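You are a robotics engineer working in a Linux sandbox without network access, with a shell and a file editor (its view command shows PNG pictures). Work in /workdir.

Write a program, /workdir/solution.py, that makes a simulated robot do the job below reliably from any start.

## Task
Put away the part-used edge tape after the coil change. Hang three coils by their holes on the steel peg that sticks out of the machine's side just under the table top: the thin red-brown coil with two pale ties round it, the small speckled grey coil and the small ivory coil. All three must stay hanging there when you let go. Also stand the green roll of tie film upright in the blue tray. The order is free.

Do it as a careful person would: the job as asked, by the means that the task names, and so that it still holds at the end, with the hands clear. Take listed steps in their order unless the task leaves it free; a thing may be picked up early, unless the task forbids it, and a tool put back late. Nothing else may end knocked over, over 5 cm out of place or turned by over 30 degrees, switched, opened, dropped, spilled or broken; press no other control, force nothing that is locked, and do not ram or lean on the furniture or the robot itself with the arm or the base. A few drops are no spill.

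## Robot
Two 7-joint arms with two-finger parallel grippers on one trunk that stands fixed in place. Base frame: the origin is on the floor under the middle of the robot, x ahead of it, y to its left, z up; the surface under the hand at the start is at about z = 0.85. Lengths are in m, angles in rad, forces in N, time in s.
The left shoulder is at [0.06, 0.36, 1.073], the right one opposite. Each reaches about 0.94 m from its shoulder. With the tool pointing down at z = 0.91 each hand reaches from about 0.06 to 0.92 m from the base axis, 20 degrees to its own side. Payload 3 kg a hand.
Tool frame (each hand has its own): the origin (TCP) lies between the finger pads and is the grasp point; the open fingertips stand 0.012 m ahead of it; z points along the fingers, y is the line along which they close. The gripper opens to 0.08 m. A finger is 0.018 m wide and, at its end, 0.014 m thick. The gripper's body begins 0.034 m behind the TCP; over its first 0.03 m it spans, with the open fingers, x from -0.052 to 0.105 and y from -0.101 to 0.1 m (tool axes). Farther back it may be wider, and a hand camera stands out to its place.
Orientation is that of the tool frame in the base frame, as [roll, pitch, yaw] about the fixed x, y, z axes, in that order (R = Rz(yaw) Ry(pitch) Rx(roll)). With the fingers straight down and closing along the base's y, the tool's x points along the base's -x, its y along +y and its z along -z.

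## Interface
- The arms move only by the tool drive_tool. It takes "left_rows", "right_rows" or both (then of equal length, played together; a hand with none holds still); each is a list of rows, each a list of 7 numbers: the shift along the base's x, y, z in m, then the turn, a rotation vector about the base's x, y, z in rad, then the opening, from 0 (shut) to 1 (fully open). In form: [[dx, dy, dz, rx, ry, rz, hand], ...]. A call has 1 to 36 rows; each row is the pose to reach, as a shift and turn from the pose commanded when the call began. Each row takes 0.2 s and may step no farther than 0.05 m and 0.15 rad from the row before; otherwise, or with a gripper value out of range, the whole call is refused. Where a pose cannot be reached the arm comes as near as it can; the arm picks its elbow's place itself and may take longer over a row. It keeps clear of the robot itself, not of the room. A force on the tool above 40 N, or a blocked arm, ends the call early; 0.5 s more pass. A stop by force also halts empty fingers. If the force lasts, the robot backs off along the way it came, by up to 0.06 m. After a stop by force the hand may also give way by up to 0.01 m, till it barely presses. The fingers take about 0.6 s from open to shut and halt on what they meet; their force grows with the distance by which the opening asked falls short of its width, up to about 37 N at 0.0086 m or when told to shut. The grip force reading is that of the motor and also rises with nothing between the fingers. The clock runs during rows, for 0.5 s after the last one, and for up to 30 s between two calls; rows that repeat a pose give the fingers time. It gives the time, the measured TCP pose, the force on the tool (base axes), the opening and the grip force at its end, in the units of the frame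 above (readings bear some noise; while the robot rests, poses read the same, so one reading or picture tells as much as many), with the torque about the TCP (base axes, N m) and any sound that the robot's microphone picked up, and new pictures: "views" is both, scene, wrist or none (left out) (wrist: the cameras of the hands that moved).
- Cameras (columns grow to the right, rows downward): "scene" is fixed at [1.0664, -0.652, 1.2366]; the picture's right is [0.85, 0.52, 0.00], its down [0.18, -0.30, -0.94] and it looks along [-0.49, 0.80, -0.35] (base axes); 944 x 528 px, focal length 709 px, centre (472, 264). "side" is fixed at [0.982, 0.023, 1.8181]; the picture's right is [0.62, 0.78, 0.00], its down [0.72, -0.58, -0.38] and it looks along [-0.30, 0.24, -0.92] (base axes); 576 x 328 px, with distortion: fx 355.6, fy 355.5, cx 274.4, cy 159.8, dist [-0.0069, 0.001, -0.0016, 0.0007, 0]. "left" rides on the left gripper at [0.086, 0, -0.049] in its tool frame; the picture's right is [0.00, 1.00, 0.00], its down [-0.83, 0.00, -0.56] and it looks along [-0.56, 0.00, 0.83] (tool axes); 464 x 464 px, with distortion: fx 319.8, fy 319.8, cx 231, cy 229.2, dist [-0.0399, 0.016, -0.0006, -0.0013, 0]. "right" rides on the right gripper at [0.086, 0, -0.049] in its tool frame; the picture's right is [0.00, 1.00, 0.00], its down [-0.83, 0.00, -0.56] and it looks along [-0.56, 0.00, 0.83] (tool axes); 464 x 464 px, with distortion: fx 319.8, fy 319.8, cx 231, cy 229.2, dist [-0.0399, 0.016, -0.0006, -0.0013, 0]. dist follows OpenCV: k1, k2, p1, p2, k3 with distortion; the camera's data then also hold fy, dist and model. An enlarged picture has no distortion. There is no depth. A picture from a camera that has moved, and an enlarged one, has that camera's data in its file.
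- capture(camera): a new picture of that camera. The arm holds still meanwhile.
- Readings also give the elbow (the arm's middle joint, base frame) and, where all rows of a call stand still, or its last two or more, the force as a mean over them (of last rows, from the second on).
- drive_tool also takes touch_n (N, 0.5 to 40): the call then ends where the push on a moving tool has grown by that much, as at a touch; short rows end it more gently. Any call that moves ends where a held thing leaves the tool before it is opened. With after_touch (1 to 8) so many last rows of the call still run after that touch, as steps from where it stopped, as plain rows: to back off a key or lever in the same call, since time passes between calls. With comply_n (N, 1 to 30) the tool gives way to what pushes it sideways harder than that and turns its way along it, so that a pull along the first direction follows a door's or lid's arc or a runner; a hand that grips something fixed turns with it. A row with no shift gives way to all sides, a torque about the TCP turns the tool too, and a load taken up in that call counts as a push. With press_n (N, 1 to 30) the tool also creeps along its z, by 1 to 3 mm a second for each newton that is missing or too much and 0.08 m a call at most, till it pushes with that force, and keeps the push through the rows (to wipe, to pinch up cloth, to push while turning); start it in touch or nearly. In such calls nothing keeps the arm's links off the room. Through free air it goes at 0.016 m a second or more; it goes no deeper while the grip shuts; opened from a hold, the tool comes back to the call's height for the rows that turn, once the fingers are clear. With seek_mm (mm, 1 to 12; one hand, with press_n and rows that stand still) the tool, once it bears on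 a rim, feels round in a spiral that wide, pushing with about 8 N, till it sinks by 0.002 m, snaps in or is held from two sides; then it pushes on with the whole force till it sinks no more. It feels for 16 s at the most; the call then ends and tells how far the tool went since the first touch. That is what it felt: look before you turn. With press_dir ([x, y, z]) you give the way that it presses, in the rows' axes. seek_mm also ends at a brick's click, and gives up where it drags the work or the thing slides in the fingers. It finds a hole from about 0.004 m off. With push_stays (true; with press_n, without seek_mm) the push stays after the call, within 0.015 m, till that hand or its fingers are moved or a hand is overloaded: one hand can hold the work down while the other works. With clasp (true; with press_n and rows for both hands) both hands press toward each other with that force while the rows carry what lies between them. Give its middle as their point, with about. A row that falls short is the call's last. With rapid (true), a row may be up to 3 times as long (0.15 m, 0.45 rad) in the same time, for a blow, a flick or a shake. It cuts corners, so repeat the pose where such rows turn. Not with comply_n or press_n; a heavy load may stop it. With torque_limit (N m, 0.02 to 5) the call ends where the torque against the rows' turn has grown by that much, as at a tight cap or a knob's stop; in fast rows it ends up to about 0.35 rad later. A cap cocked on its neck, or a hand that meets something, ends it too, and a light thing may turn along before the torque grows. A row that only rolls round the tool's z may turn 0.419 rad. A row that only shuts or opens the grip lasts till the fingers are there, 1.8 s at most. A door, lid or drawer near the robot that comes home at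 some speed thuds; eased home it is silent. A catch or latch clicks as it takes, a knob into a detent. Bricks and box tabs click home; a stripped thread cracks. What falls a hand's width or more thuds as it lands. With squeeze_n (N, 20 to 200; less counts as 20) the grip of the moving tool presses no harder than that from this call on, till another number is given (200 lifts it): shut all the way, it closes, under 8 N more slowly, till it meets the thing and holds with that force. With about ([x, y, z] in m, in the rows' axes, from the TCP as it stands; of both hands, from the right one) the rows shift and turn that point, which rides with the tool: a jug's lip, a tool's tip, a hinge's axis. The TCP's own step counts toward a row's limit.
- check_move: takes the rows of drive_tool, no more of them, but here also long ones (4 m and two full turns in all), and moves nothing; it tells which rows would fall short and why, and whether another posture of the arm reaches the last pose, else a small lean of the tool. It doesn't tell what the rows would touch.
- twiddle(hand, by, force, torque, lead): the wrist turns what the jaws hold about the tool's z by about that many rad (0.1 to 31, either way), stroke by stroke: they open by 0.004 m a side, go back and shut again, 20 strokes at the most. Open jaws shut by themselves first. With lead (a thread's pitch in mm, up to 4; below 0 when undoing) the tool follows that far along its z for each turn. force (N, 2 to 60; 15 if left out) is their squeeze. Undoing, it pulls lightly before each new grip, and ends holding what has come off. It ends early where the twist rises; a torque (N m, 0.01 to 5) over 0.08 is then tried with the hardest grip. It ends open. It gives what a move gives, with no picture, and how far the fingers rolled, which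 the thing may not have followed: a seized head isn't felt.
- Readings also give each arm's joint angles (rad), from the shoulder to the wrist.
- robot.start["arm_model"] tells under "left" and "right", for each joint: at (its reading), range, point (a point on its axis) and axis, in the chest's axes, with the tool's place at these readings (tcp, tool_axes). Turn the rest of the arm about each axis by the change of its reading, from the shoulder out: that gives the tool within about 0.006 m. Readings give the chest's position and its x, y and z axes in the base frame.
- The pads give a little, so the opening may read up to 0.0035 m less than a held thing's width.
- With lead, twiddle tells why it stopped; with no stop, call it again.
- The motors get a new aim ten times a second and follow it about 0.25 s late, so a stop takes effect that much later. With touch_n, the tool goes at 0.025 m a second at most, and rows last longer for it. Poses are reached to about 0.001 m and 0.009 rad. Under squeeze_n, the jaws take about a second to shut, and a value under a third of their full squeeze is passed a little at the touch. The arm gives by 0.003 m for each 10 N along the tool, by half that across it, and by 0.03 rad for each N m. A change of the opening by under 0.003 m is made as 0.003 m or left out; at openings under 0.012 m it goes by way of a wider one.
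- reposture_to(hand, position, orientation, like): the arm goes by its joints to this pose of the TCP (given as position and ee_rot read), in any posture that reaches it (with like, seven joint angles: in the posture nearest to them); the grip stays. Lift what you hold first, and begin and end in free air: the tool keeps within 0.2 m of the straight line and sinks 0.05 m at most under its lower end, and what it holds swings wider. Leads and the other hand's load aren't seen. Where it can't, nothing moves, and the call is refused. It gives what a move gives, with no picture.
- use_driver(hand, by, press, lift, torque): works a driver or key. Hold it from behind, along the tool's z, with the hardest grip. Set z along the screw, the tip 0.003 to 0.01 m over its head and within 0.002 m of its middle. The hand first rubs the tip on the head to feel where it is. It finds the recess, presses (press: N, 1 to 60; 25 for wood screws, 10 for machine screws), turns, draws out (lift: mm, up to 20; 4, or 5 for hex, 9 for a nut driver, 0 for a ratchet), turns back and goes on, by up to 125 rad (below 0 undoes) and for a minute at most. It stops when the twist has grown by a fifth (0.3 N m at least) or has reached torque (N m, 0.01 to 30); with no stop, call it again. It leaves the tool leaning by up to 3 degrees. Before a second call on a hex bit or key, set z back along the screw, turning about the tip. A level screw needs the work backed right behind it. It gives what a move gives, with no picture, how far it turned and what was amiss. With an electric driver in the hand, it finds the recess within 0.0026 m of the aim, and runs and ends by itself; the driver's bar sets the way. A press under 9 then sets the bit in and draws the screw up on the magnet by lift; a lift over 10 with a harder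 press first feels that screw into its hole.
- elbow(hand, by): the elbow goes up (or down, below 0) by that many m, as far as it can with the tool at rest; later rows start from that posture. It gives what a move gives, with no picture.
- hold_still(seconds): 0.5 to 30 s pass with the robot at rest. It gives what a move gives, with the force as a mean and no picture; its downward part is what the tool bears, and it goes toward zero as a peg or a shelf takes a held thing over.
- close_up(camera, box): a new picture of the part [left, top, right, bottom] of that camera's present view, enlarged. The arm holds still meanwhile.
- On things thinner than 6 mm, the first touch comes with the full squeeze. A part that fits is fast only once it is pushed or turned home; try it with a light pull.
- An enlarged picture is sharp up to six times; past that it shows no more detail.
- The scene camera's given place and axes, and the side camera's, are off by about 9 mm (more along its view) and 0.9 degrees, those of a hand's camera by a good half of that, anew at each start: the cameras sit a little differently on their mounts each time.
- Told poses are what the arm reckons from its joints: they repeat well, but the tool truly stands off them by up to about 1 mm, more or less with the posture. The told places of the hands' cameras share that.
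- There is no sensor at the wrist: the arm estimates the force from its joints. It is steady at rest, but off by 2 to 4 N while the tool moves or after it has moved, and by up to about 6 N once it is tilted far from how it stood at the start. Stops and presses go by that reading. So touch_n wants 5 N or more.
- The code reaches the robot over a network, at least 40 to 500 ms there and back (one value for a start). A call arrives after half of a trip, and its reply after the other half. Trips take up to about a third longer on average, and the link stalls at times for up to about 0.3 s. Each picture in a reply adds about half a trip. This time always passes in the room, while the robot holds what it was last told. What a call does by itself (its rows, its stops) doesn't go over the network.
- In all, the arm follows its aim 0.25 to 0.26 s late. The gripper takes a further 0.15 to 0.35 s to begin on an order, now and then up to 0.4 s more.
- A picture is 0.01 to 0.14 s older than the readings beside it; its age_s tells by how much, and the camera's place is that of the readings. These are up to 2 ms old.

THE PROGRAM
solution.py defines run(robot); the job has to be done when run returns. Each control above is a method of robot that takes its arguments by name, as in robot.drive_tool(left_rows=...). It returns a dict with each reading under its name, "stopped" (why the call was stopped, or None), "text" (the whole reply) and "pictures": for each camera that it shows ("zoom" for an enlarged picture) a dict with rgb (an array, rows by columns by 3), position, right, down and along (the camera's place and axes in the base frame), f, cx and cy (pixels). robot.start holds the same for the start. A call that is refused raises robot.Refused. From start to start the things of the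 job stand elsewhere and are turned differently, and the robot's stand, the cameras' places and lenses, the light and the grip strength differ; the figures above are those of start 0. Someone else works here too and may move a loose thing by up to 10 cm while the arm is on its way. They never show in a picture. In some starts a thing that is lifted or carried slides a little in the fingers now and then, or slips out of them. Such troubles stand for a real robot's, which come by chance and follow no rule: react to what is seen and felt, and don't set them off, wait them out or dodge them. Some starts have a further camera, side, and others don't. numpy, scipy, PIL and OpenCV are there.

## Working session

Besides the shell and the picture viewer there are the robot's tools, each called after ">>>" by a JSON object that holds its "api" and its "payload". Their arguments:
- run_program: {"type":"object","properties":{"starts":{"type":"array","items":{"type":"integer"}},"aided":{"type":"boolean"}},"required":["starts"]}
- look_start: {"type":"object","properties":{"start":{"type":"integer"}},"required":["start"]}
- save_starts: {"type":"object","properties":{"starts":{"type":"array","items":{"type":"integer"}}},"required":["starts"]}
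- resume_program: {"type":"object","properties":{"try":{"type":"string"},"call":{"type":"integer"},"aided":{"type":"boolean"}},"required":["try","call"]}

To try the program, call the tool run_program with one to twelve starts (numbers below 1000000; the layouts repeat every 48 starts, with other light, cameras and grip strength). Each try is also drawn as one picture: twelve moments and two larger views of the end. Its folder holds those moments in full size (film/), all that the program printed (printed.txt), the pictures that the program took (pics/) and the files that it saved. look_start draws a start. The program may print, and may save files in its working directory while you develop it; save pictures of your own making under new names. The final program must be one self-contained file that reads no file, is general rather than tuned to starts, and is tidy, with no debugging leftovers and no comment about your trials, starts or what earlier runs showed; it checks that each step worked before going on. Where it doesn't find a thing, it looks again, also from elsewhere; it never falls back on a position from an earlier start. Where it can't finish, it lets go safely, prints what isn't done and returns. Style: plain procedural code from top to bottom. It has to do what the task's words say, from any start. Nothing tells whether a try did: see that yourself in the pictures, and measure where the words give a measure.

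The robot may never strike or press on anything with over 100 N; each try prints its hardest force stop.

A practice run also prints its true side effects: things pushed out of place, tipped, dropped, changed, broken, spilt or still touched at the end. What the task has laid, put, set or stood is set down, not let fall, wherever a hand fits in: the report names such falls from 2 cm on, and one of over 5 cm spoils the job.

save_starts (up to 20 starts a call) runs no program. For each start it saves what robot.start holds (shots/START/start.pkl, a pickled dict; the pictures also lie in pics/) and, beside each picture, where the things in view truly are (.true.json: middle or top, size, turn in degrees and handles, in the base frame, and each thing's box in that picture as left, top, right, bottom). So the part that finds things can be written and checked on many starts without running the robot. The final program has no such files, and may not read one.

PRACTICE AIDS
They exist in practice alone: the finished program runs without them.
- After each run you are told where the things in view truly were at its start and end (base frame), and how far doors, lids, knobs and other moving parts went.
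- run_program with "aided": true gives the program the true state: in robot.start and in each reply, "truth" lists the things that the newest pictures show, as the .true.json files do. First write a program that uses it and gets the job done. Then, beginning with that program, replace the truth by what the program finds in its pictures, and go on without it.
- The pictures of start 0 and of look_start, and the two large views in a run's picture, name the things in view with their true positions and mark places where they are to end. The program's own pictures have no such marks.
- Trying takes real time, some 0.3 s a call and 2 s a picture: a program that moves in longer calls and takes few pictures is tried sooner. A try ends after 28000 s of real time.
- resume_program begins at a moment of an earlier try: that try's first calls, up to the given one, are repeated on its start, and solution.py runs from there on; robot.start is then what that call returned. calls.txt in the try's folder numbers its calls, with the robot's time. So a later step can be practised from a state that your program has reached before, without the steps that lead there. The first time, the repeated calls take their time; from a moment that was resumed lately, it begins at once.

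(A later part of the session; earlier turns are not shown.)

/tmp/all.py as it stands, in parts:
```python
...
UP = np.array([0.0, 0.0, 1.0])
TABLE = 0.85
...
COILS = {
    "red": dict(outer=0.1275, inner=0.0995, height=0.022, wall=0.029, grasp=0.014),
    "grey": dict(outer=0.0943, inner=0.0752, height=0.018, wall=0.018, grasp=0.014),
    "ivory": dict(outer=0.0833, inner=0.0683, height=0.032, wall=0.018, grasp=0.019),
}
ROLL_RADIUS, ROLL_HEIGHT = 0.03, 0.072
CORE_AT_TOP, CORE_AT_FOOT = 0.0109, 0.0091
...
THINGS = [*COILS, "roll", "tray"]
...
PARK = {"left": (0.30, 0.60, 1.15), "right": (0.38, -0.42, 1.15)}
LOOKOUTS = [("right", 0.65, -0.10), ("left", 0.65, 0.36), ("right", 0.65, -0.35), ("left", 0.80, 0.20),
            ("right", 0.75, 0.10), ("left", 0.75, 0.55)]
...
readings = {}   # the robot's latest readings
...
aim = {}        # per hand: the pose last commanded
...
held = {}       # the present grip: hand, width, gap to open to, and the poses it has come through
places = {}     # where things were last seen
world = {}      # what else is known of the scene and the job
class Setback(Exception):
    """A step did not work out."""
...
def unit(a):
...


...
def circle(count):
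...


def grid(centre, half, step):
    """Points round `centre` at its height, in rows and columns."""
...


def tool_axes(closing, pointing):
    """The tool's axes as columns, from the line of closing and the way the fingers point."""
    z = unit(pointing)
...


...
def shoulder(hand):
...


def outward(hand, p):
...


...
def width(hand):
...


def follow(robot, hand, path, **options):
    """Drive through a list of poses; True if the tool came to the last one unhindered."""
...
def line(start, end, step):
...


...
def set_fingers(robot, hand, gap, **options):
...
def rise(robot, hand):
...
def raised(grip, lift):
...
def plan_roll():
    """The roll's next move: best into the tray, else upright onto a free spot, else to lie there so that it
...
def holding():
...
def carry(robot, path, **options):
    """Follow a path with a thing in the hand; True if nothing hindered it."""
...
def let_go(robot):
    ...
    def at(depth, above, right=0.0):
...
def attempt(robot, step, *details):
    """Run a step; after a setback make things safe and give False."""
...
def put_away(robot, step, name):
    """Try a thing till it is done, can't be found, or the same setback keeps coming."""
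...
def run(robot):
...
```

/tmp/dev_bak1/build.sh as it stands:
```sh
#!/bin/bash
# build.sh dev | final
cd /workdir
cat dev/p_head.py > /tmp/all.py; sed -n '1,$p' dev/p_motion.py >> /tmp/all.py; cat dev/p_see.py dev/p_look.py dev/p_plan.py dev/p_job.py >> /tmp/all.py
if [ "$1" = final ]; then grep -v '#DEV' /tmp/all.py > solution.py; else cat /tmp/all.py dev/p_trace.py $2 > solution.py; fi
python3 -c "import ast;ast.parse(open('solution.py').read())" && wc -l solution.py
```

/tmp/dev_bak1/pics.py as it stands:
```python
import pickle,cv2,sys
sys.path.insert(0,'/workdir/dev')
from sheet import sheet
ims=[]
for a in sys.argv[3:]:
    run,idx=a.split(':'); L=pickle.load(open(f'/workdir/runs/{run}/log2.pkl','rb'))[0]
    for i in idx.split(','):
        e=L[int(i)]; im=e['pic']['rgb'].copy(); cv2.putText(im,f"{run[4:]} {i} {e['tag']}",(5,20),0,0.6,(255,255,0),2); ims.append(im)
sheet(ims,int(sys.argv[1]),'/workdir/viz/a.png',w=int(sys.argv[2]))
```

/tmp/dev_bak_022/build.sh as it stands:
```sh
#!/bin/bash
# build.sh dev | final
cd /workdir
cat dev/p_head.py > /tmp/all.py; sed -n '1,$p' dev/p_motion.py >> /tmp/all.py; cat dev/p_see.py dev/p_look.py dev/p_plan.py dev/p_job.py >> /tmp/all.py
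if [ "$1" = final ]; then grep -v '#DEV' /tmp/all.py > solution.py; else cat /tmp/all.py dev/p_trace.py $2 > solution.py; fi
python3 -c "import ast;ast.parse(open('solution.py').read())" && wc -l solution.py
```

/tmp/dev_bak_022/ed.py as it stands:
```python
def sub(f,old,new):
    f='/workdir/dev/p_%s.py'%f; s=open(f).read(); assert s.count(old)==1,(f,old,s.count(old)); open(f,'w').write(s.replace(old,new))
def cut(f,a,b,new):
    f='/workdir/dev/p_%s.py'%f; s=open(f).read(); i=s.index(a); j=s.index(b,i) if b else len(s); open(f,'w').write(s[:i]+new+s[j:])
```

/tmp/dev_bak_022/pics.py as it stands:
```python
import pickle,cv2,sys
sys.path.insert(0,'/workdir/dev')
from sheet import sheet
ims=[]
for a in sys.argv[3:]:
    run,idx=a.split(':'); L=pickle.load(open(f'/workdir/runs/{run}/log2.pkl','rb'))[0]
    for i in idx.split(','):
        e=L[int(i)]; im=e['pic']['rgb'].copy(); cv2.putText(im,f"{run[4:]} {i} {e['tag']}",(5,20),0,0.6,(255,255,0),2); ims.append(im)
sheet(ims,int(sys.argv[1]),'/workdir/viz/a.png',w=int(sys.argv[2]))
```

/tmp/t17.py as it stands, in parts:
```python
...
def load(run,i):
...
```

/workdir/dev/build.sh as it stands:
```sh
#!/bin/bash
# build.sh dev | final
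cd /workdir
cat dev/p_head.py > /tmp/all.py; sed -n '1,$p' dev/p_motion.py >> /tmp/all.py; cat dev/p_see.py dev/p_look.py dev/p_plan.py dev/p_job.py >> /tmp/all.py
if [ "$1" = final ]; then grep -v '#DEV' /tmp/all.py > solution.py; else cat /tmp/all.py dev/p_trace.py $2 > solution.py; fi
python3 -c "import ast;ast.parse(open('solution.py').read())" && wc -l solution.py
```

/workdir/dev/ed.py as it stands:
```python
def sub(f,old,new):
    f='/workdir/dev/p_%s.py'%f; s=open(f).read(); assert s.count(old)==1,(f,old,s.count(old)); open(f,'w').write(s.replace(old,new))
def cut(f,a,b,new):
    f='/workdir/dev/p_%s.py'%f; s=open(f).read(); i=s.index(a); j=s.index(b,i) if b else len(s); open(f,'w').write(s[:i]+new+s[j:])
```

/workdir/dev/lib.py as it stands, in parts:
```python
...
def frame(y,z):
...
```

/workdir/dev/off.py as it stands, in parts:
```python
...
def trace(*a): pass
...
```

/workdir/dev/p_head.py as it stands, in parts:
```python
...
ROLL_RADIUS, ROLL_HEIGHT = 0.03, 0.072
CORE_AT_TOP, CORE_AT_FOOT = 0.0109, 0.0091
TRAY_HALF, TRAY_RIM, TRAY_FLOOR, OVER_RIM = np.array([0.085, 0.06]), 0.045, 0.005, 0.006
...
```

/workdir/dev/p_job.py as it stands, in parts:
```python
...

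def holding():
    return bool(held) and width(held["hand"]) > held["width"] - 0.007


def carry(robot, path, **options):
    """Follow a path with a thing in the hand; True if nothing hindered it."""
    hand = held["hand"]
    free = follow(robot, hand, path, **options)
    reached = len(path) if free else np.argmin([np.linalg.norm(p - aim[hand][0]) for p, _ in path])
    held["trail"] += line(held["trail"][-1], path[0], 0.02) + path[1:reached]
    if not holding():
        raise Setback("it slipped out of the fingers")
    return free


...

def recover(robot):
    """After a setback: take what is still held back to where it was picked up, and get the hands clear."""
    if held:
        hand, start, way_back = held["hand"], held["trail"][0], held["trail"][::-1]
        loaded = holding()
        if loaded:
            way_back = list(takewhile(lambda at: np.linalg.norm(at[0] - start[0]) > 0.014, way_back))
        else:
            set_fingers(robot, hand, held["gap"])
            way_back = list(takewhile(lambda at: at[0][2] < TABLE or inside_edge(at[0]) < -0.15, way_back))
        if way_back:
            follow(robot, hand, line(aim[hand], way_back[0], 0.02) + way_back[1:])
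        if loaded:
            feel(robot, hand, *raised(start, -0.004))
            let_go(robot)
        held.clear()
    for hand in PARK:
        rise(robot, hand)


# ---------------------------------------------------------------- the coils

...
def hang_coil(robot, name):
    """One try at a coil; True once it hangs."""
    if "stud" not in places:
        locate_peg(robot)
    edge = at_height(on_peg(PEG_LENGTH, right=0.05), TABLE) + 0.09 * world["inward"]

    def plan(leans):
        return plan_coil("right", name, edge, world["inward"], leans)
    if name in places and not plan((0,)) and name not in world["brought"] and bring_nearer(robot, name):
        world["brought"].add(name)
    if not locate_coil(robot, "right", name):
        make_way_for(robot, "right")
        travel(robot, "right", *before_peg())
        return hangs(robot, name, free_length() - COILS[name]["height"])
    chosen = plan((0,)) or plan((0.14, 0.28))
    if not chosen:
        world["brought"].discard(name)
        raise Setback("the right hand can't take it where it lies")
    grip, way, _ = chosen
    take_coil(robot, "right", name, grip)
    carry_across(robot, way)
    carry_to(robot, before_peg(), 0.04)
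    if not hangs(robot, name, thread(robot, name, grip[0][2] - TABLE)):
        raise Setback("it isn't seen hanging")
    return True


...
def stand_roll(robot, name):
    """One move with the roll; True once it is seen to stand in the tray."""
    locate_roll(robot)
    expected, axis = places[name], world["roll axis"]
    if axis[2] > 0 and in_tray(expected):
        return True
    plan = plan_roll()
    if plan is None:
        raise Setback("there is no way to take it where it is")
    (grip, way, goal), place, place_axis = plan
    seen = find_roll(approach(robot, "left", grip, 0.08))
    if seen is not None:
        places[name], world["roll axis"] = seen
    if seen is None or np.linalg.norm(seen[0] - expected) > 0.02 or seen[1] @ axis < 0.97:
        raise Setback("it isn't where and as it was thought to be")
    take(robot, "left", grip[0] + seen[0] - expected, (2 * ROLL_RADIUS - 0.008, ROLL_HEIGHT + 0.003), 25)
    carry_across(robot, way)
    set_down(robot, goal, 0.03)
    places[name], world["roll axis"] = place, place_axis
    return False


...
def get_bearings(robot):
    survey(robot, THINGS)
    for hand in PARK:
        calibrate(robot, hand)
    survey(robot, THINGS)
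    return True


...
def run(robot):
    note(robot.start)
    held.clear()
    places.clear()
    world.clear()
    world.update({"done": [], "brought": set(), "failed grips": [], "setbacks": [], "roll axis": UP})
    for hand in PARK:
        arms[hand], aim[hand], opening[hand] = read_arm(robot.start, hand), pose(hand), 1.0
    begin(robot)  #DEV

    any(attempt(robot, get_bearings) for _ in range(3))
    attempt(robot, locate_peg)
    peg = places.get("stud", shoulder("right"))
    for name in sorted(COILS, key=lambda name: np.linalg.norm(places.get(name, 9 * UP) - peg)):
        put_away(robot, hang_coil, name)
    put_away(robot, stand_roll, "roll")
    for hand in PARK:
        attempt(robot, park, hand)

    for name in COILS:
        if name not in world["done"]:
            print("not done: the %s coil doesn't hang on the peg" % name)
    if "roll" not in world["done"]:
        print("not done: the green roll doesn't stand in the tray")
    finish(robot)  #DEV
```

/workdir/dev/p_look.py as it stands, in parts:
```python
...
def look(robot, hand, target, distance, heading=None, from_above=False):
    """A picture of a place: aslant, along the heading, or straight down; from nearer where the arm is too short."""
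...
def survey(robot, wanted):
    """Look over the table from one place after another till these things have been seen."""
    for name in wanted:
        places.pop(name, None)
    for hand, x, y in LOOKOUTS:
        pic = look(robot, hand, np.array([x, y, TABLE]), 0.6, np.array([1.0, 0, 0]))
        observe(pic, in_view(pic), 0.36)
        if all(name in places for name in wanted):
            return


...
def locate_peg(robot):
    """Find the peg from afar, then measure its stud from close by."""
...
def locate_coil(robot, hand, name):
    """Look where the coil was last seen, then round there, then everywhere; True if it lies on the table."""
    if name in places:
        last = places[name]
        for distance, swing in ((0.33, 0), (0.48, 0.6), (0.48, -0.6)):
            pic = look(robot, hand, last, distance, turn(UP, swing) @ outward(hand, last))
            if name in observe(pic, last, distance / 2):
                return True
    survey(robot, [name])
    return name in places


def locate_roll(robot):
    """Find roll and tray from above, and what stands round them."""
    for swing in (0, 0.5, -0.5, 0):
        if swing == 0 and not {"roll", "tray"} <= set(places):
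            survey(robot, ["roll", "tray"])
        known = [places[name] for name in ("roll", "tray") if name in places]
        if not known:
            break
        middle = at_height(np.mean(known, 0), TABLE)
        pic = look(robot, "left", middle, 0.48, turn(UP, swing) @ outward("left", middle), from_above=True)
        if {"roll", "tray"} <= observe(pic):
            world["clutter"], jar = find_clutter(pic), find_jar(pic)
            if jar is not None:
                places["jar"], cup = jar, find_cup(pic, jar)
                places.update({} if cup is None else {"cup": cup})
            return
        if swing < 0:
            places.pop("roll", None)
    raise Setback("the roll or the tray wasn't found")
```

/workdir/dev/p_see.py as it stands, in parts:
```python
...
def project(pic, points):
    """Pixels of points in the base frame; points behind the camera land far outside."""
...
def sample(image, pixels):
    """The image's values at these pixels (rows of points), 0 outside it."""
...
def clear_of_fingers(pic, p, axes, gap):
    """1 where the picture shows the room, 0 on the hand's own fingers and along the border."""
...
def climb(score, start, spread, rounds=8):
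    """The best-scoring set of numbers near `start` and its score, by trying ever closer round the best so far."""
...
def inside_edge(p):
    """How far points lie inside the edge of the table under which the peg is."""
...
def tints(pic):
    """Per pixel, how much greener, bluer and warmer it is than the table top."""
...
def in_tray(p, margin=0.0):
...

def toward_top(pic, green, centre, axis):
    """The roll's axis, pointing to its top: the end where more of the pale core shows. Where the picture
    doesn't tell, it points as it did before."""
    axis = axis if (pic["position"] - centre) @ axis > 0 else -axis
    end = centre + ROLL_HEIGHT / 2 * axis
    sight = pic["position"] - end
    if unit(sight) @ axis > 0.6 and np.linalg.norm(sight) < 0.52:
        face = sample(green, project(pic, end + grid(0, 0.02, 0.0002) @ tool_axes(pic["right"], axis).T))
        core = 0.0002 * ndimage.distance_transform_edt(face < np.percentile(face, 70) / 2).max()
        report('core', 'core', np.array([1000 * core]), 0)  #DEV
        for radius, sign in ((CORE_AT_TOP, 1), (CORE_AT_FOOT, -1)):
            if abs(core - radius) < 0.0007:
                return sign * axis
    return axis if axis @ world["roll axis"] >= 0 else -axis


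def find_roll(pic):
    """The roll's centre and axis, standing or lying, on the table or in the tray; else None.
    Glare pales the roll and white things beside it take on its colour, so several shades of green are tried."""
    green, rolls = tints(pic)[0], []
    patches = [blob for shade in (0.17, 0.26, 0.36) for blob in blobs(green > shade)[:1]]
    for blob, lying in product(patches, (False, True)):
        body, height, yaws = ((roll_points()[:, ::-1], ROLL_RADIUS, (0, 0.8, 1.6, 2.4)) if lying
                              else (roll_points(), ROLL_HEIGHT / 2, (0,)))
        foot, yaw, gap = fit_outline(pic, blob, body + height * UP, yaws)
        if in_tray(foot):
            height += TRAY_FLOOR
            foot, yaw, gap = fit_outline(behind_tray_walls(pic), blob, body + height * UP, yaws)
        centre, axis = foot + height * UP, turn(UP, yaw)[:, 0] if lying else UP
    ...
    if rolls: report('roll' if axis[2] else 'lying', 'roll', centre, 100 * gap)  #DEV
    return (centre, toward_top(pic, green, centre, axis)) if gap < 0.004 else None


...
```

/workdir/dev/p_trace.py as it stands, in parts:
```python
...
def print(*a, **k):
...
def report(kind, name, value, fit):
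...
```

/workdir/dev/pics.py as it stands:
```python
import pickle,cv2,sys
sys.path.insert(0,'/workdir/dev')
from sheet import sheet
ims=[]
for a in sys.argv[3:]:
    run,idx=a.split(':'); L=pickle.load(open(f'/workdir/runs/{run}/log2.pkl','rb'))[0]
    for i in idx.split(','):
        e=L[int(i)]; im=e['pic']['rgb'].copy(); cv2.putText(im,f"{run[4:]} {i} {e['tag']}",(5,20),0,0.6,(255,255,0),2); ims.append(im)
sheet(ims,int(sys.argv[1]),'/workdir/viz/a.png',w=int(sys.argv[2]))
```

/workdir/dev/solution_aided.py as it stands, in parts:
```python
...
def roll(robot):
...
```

```bash
cd /workdir && awk '/PIC 43/{f=1} f' runs/024_start109/trace.txt | grep -vE 'travel|rise|park|SEE (jar|cup|tray)' | sed -E 's/ q( -?[0-9.]+){7}//' | cut -c1-150 | head -40; python3 dev/pics.py 4 350 024_start109:43,44,45,46,47,48,53,54; grep -n "let_go\|set_fingers" runs/024_start109/calls.txt | head -3; awk '$2>510 && $2<535' runs/024_start109/calls.txt
```

```text
PIC 43 locate_roll left
SEE lying roll 0.661 0.029 0.880 0.04 err 0 -1 1
SEE plan roll 0.000 0.000 0.021 40.000 0.065 4.000 0.002 0.002 0.000 0.000 1.000 0.01 
  l t531 stand_roll>approach p 0.633 0.082 0.931 e 0.8/0.003 F -1 2 4 w 0.0800 g0  
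PIC 44 approach left
SEE lying roll 0.661 0.031 0.880 0.02 err 0 1 1
  l t536 take>feel p 0.651 0.050 0.880 e 0.4/0.002 F -0 1 3 w 0.0800 g0  
  l t538 take>set_fingers p 0.651 0.050 0.880 e 0.5/0.002 F 0 1 3 w 0.0605 g21  
  l t539 carry_across>carry_to p 0.651 0.049 0.895 e 0.2/0.002 F -0 2 1 w 0.0605 g20  
  l t541 carry_across>carry_to p 0.648 0.054 0.898 e 0.9/0.003 F -1 -0 2 w 0.0605 g21  
  l t542 carry_across>carry_to p 0.648 0.054 0.948 e 0.6/0.004 F -3 2 2 w 0.0605 g21  
  l t546 carry_across>carry_to p 0.622 0.096 0.972 e 0.4/0.001 F 2 -2 -2 w 0.0605 g21  
  l t550 set_down>carry_by_feel p 0.621 0.097 0.908 e 6.7/0.002 F 1 1 -0 w 0.0605 g21 stopped in row 15 (left hand): the force on the tool changed by 
  l t552 let_go>set_fingers p 0.621 0.097 0.908 e 0.0/0.002 F 1 1 -0 w 0.0800 g0  
  l t553 set_down>let_go p 0.640 0.071 0.966 e 0.7/0.002 F -0 -2 -2 w 0.0800 g0  
PIC 45 locate_roll left
SEE roll roll 0.620 0.097 0.886 0.05 err -41 67 7
SEE core core 9.108 0.00 
SEE plan roll 0.000 0.000 0.027 65.000 0.065 3.000 0.004 0.003 14.000 0.000 0.000 0.01 
  l t570 stand_roll>approach p 0.597 0.136 0.954 e 0.4/0.004 F 0 3 5 w 0.0800 g0  
PIC 46 approach left
SEE roll roll 0.620 0.098 0.886 0.06 err -41 68 7
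SEE core core 11.180 0.00 
setback in stand_roll roll: it isn't where and as it was thought to be
PIC 47 locate_roll left
SEE roll roll 0.620 0.097 0.886 0.05 err -41 67 7
SEE core core 9.121 0.00 
SEE plan roll 0.000 0.000 0.027 65.000 0.065 3.000 0.004 0.003 14.000 0.000 0.000 0.01 
  l t587 stand_roll>approach p 0.597 0.136 0.954 e 0.6/0.003 F 0 3 4 w 0.0800 g0  
PIC 48 approach left
SEE roll roll 0.620 0.098 0.886 0.06 err -41 68 7
SEE core core 10.817 0.00 
setback in stand_roll roll: it isn't where and as it was thought to be
PIC 49 locate_roll left
SEE roll roll 0.620 0.096 0.886 0.05 err -41 66 7
SEE core core 9.091 0.00 
SEE plan roll 0.000 0.000 0.027 65.000 0.065 3.000 0.004 0.003 14.000 0.000 0.000 0.01 
  l t604 stand_roll>approach p 0.597 0.135 0.954 e 0.6/0.004 F -1 2 3 w 0.0800 g0  
PIC 50 approach left
SEE roll roll 0.620 0.098 0.886 0.06 err -41 68 7
215 510.2 s drive_tool
216 511.5 s drive_tool
217 515.6 s drive_tool
218 517.1 s drive_tool
219 518.6 s drive_tool
220 522.7 s reposture_to
221 522.9 s capture
222 529.5 s reposture_to
223 531.2 s drive_tool
224 531.4 s capture
```

View /workdir/viz/a.png

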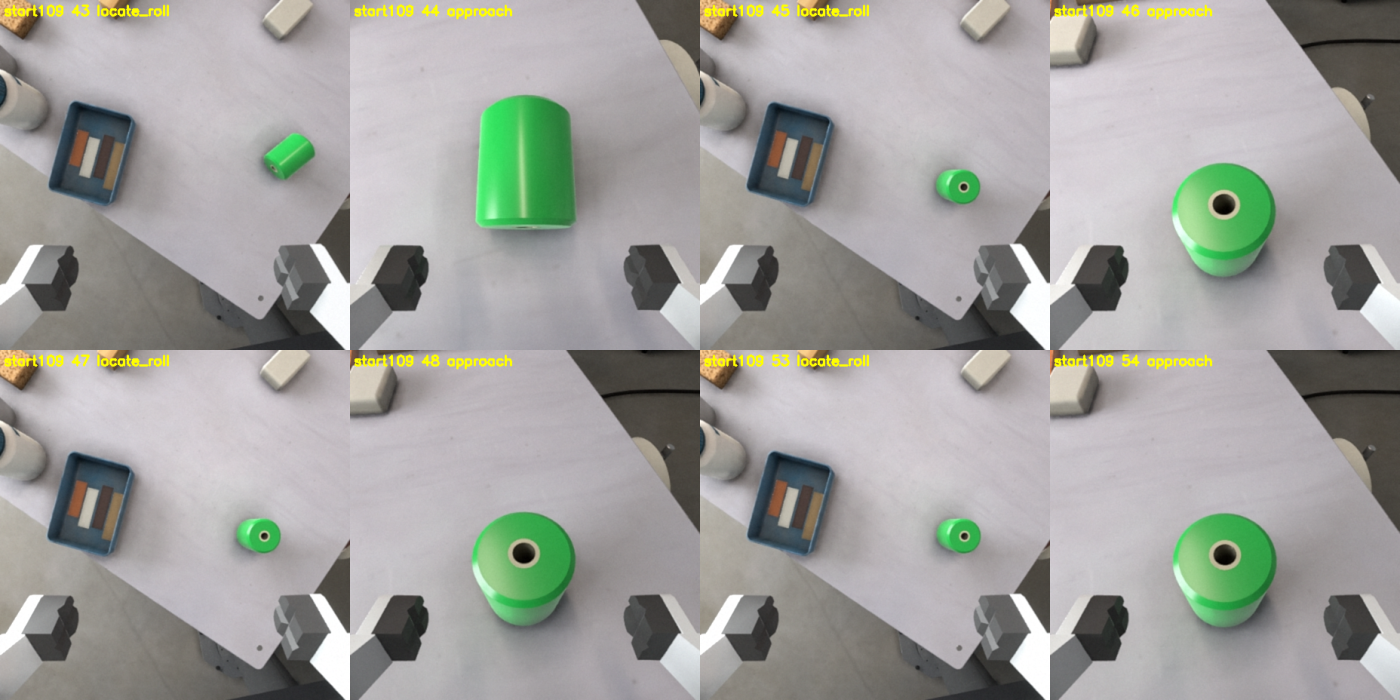

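```bash
cd /workdir && cat > /tmp/t21.py <<'E'
exec(open('/workdir/dev/off.py').read())
import glob
def core_radius(pic, green, end, axis):
    face = sample(green, project(pic, end + grid(0, 0.02, 0.0002) @ tool_axes(pic["right"], axis).T))
    old = 0.2 * ndimage.distance_transform_edt(face < np.percentile(face, 70) / 2).max()
    middle = cv2.minMaxLoc(ndimage.distance_transform_edt(face < np.percentile(face, 35) / 2))[3]
    rays = cv2.warpPolar(face, (70, 32), middle, 70, cv2.INTER_LINEAR)
    a=0.2 * np.median(np.argmax(rays > rays[:, -8:].mean(1, keepdims=True) / 2, 1))
    return old,a
out=[]
for d in sorted(glob.glob('/workdir/runs/01[2-9]*')+glob.glob('/workdir/runs/02*')):
    try: L,pl,w=pickle.load(open(d+'/log2.pkl','rb'))
    except Exception as ex: continue
    lines=open(d+'/trace.txt').read().split('PIC ')[1:]
    slipped=False
    for i,e in enumerate(L):
        ls=lines[i].split('\n')
        r=[l.split() for l in ls if l.startswith('SEE roll roll')]
        if r and e['tag'] in('approach','locate_roll') and float(r[0][6])<.4:
            c=np.array(r[0][3:6],float); pic=e['pic']; pic['clear']=clear_of_fingers(pic,*e['pose'],e['width'])
            end=c+.036*UP; sight=pic['position']-end
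            if unit(sight)[2]>.6 and np.linalg.norm(sight)<.52:
                out.append((d[-12:],i,e['tag'],slipped,*core_radius(pic,tints(pic)[0],end,UP)))
        if 'setback in stand_roll' in lines[i] and ('slip' in lines[i] or 'block' in lines[i]) or 'SEE lying' in lines[i] and e['tag']=='locate_roll': slipped=True
for tag in('approach','locate_roll'):
    a=np.array([o[4:] for o in out if o[2]==tag and not o[3]]); print(tag,len(a),np.percentile(a,[0,2,10,50,90,98,100],axis=0).T.round(1).tolist())
print([(o[0],o[1],o[2][0],round(float(o[4]),1),round(float(o[5]),1)) for o in out if o[3] and min(o[4:])<10.3 or o[3] and '109' in o[0]])
E
python3 /tmp/t21.py
```

```text
approach 91 [[10.8, 10.8, 10.9, 11.0, 11.3, 12.4, 15.5], [6.8, 8.8, 11.0, 11.2, 11.2, 11.8, 11.8]]
locate_roll 170 [[10.4, 10.6, 10.7, 10.8, 11.0, 11.1, 11.2], [10.6, 10.6, 10.7, 10.8, 11.0, 11.0, 11.0]]
[('/012_start19', 25, 'l', 9.2, 9.2), ('/012_start19', 26, 'a', 9.2, 9.4), ('/012_start19', 27, 'l', 9.2, 9.4), ('/016_start58', 39, 'l', 9.0, 9.2), ('/016_start58', 40, 'a', 9.2, 9.4), ('024_start105', 44, 'l', 9.0, 9.2), ('024_start105', 45, 'a', 9.2, 9.2), ('024_start105', 52, 'l', 9.0, 9.2), ('024_start105', 53, 'a', 9.3, 9.2), ('024_start109', 39, 'l', 9.2, 9.4), ('024_start109', 40, 'a', 11.5, 9.4), ('024_start109', 45, 'l', 9.1, 9.2), ('024_start109', 46, 'a', 10.7, 9.4), ('024_start109', 47, 'l', 9.1, 9.4), ('024_start109', 48, 'a', 10.6, 9.4), ('024_start109', 49, 'l', 9.1, 9.4), ('024_start109', 50, 'a', 10.9, 9.4), ('024_start109', 51, 'l', 9.1, 9.4), ('024_start109', 52, 'a', 11.3, 9.4), ('024_start109', 53, 'l', 9.1, 9.4), ('024_start109', 54, 'a', 11.2, 9.4)]
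```

```bash
cd /workdir && cat >> /tmp/t21.py <<'E'
bad=[o for o in out if not o[3] and (abs(o[5]-11)>.55 or abs(o[4]-11)>.7)]
print([(o[0],o[1],round(float(o[4]),1),round(float(o[5]),1)) for o in bad])
import subprocess
subprocess.run(['python3','dev/pics.py','4','330']+['%s:%d'%(o[0].lstrip('/').replace('s/',''),o[1]) for o in bad][:8])
E
python3 /tmp/t21.py | tail -1
```

```text
[('/016_start54', 24, 14.8, 10.5), ('/016_start58', 26, 11.1, 9.0), ('021_start112', 22, 11.8, 11.2), ('/022_start59', 24, 11.7, 11.8), ('/022_start59', 26, 11.7, 11.8), ('/022_start59', 28, 11.6, 11.8), ('/022_start59', 30, 11.7, 11.8), ('/022_start59', 32, 11.7, 11.8), ('/023_start74', 28, 11.2, 6.8), ('024_start113', 37, 15.5, 9.7)]
```

View /workdir/viz/a.png

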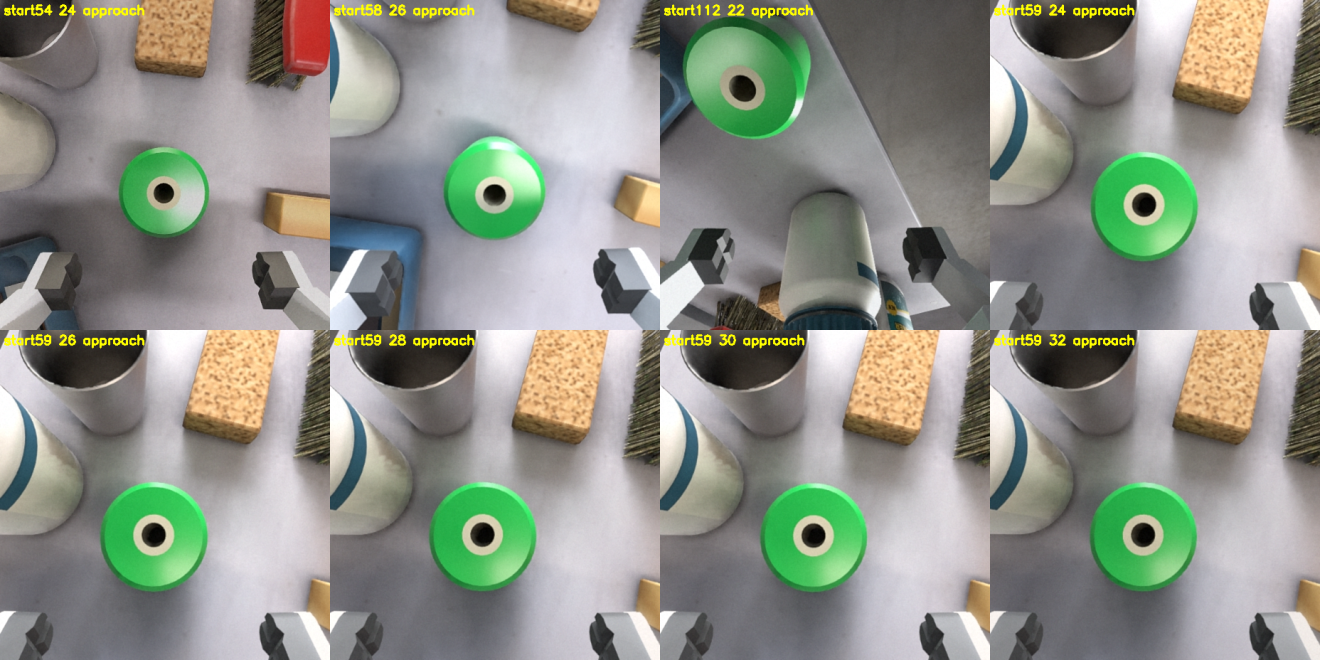

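```bash
cd /workdir && python3 - <<'E'
s=open('/tmp/t21.py').read()
i=s.index("    middle = cv2.minMax"); j=s.index("    return old,a")
s=s[:i]+'''    frame = tool_axes(pic["right"], axis)
    def score(tries):
        middles, radii = tries[:, None] * (1, 1, 0), tries[:, 2, None, None]
        inside, outside = (sample(green, project(pic, end + (middles + (radii + side) * circle(24)) @ frame.T))
                           for side in (-0.001, 0.001))
        return np.mean(outside - inside, 1)
    a = 1000*climb(score, (0, 0, 0.01), np.array([0.005, 0.005, 0.001]))[0][2]
'''+s[j:]
s=s[:s.index('import subprocess')]
open('/tmp/t21.py','w').write(s)
E
python3 /tmp/t21.py
```

```text
approach 91 [[10.8, 10.8, 10.9, 11.0, 11.3, 12.4, 15.5], [10.5, 10.8, 10.9, 11.0, 11.2, 11.7, 11.8]]
locate_roll 170 [[10.4, 10.6, 10.7, 10.8, 11.0, 11.1, 11.2], [10.6, 10.7, 10.8, 11.0, 11.2, 11.3, 11.4]]
[('/012_start19', 25, 'l', 9.2, 9.4), ('/012_start19', 26, 'a', 9.2, 9.3), ('/012_start19', 27, 'l', 9.2, 9.6), ('/016_start58', 39, 'l', 9.0, 9.3), ('/016_start58', 40, 'a', 9.2, 9.3), ('024_start105', 44, 'l', 9.0, 9.3), ('024_start105', 45, 'a', 9.2, 9.0), ('024_start105', 52, 'l', 9.0, 9.3), ('024_start105', 53, 'a', 9.3, 9.0), ('024_start109', 39, 'l', 9.2, 9.3), ('024_start109', 40, 'a', 11.5, 9.2), ('024_start109', 45, 'l', 9.1, 9.3), ('024_start109', 46, 'a', 10.7, 9.3), ('024_start109', 47, 'l', 9.1, 9.4), ('024_start109', 48, 'a', 10.6, 9.2), ('024_start109', 49, 'l', 9.1, 9.4), ('024_start109', 50, 'a', 10.9, 9.3), ('024_start109', 51, 'l', 9.1, 9.3), ('024_start109', 52, 'a', 11.3, 9.3), ('024_start109', 53, 'l', 9.1, 9.4), ('024_start109', 54, 'a', 11.2, 9.2)]
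[('/016_start54', 24, 14.8, 10.7), ('021_start112', 22, 11.8, 11.0), ('/022_start59', 24, 11.7, 11.7), ('/022_start59', 26, 11.7, 11.8), ('/022_start59', 28, 11.6, 11.8), ('/022_start59', 30, 11.7, 11.7), ('/022_start59', 32, 11.7, 11.7), ('024_start113', 37, 15.5, 10.5)]
```

```bash
cd /workdir && cat > /tmp/e4.py <<'E'
exec(open('/workdir/dev/ed.py').read())
sub('head','CORE_AT_TOP, CORE_AT_FOOT = 0.0109, 0.0091','CORE_AT_TOP, CORE_AT_FOOT = 0.011, 0.0093')
cut('see','def toward_top','def find_roll','''def core_radius(pic, end, axis):
    """The radius of the pale core on this end of the roll."""
    green, frame = tints(pic)[0], tool_axes(pic["right"], axis)

    def score(tries):
        middles, radii = tries[:, None] * (1, 1, 0), tries[:, 2, None, None]
        inside, outside = (sample(green, project(pic, end + (middles + (radii + side) * circle(24)) @ frame.T))
                           for side in (-0.001, 0.001))
        return np.mean(outside - inside, 1)
    return climb(score, (0, 0, 0.01), np.array([0.005, 0.005, 0.001]))[0][2]


def toward_top(pic, centre, axis):
    """The roll's axis, pointing to its top: the end where more of the core shows. Where the picture
    doesn't tell, it points as it did before."""
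    axis = axis if (pic["position"] - centre) @ axis > 0 else -axis
    end = centre + ROLL_HEIGHT / 2 * axis
    sight = pic["position"] - end
    if unit(sight) @ axis > 0.6 and np.linalg.norm(sight) < 0.52:
        core = core_radius(pic, end, axis)
        report('core', 'core', np.array([1000 * core]), 0)  #DEV
        for radius, sign in ((CORE_AT_TOP, 1), (CORE_AT_FOOT, -1)):
            if abs(core - radius) < 0.0007:
                return sign * axis
    return axis if axis @ world["roll axis"] >= 0 else -axis


''')
sub('see','toward_top(pic, green, centre, axis)) if gap','toward_top(pic, centre, axis)) if gap')
sub('look','''def locate_roll(robot):''','''def look_at_end(robot):
    """Learn at which end the lying roll has its top."""
    centre, axis = places["roll"], world["roll axis"]
    heading = axis if axis @ outward("left", centre) > 0 else -axis
    world["roll axis"] = toward_top(look(robot, "left", centre - 0.1 * heading, 0.3, heading), centre, axis)


def locate_roll(robot):''')
sub('job','''        return True
    plan = plan_roll()''','''        return True
    if axis[2] == 0:
        look_at_end(robot)
    axis, plan = world["roll axis"], plan_roll()''')
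sub('job','''    expected, axis = places[name], world["roll axis"]
    if axis[2] > 0 and in_tray(expected):
        return True
    if axis[2] == 0:
        look_at_end(robot)
    axis, plan = world["roll axis"], plan_roll()''','''    if world["roll axis"][2] > 0 and in_tray(places[name]):
        return True
    if world["roll axis"][2] == 0:
        attempt(robot, look_at_end)
    expected, axis, plan = places[name], world["roll axis"], plan_roll()''')
cut('job','def holding','def carry(','')
sub('job','''    if not holding():
        raise Setback("it slipped out of the fingers")''','''    if width(hand) < held["width"] - 0.007 or "left the tool" in (readings["stopped"] or ""):
        raise Setback("it slipped")''')
cut('job','def recover','# ---------------------------------------------------------------- the coils','''def retrace(robot, path, **options):
    if path:
        follow(robot, held["hand"], line(aim[held["hand"]], path[0], 0.02) + path[1:], **options)


def recover(robot):
    """After a setback: take what is still held back to where it was picked up, and get the hands clear."""
    if held:
        hand, start, back = held["hand"], held["trail"][0], held["trail"][::-1]
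        set_fingers(robot, hand, 0)
        if width(hand) > held["width"] / 2:
            far = list(takewhile(lambda at: np.linalg.norm(at[0] - start[0]) > 0.05, back))
            retrace(robot, far)
            retrace(robot, back[len(far):] + [raised(start, -0.004)], touch_n=7)
            let_go(robot)
        else:
            set_fingers(robot, hand, held["gap"])
            retrace(robot, list(takewhile(lambda at: at[0][2] < TABLE or inside_edge(at[0]) < -0.15, back)))
            held.clear()
    for hand in PARK:
        rise(robot, hand)


''')
sub('job','''    if "stud" not in places:
        locate_peg(robot)
''','')
sub('job','''    survey(robot, THINGS)
    return True''','''    survey(robot, THINGS)
    locate_peg(robot)
    return True''')
sub('job','''    any(attempt(robot, get_bearings) for _ in range(3))
    attempt(robot, locate_peg)
    peg = places.get("stud", shoulder("right"))
    for name in sorted(COILS, key=lambda name: np.linalg.norm(places.get(name, 9 * UP) - peg)):
        put_away(robot, hang_coil, name)
    put_away(robot, stand_roll, "roll")
''','''    if any(attempt(robot, get_bearings) for _ in range(3)):
        for name in sorted(COILS, key=lambda name: np.linalg.norm(places.get(name, 9 * UP) - places["stud"])):
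            put_away(robot, hang_coil, name)
        put_away(robot, stand_roll, "roll")
''')
E
python3 /tmp/e4.py && dev/build.sh dev && cat dev/drop.sh; grep -n "for hand, x, y in LOOKOUTS + LOOKOUTS" -B3 -A8 dev/p_look.py
```

```text
1424 solution.py
#!/bin/bash
# drop.sh RUN "DROPS"
(echo "RUN='$1'; DROPS=$2"; cat /workdir/dev/extra_drop.py) > /tmp/extra.py; /workdir/dev/build.sh dev /tmp/extra.py
85-
86-def locate_peg(robot):
87-    """Find the peg from afar, then measure its stud from close by."""
88:    for hand, x, y in LOOKOUTS + LOOKOUTS:
89-        if hand != "right":
90-            continue
91-        rise(robot, hand)
92-        pic = look(robot, hand, np.array([x, y, TABLE]), 0.6, np.array([1.0, 0, 0]))
93-        rod = find_rod(pic)
94-        if rod is None:
95-            continue
96-        observe(pic, in_view(pic), 0.36)
```

```bash
cd /workdir && python3 - <<'E'
exec(open('/workdir/dev/ed.py').read())
sub('look','in LOOKOUTS + LOOKOUTS:','in LOOKOUTS:')
E
dev/build.sh dev
```

```text
1424 solution.py
```

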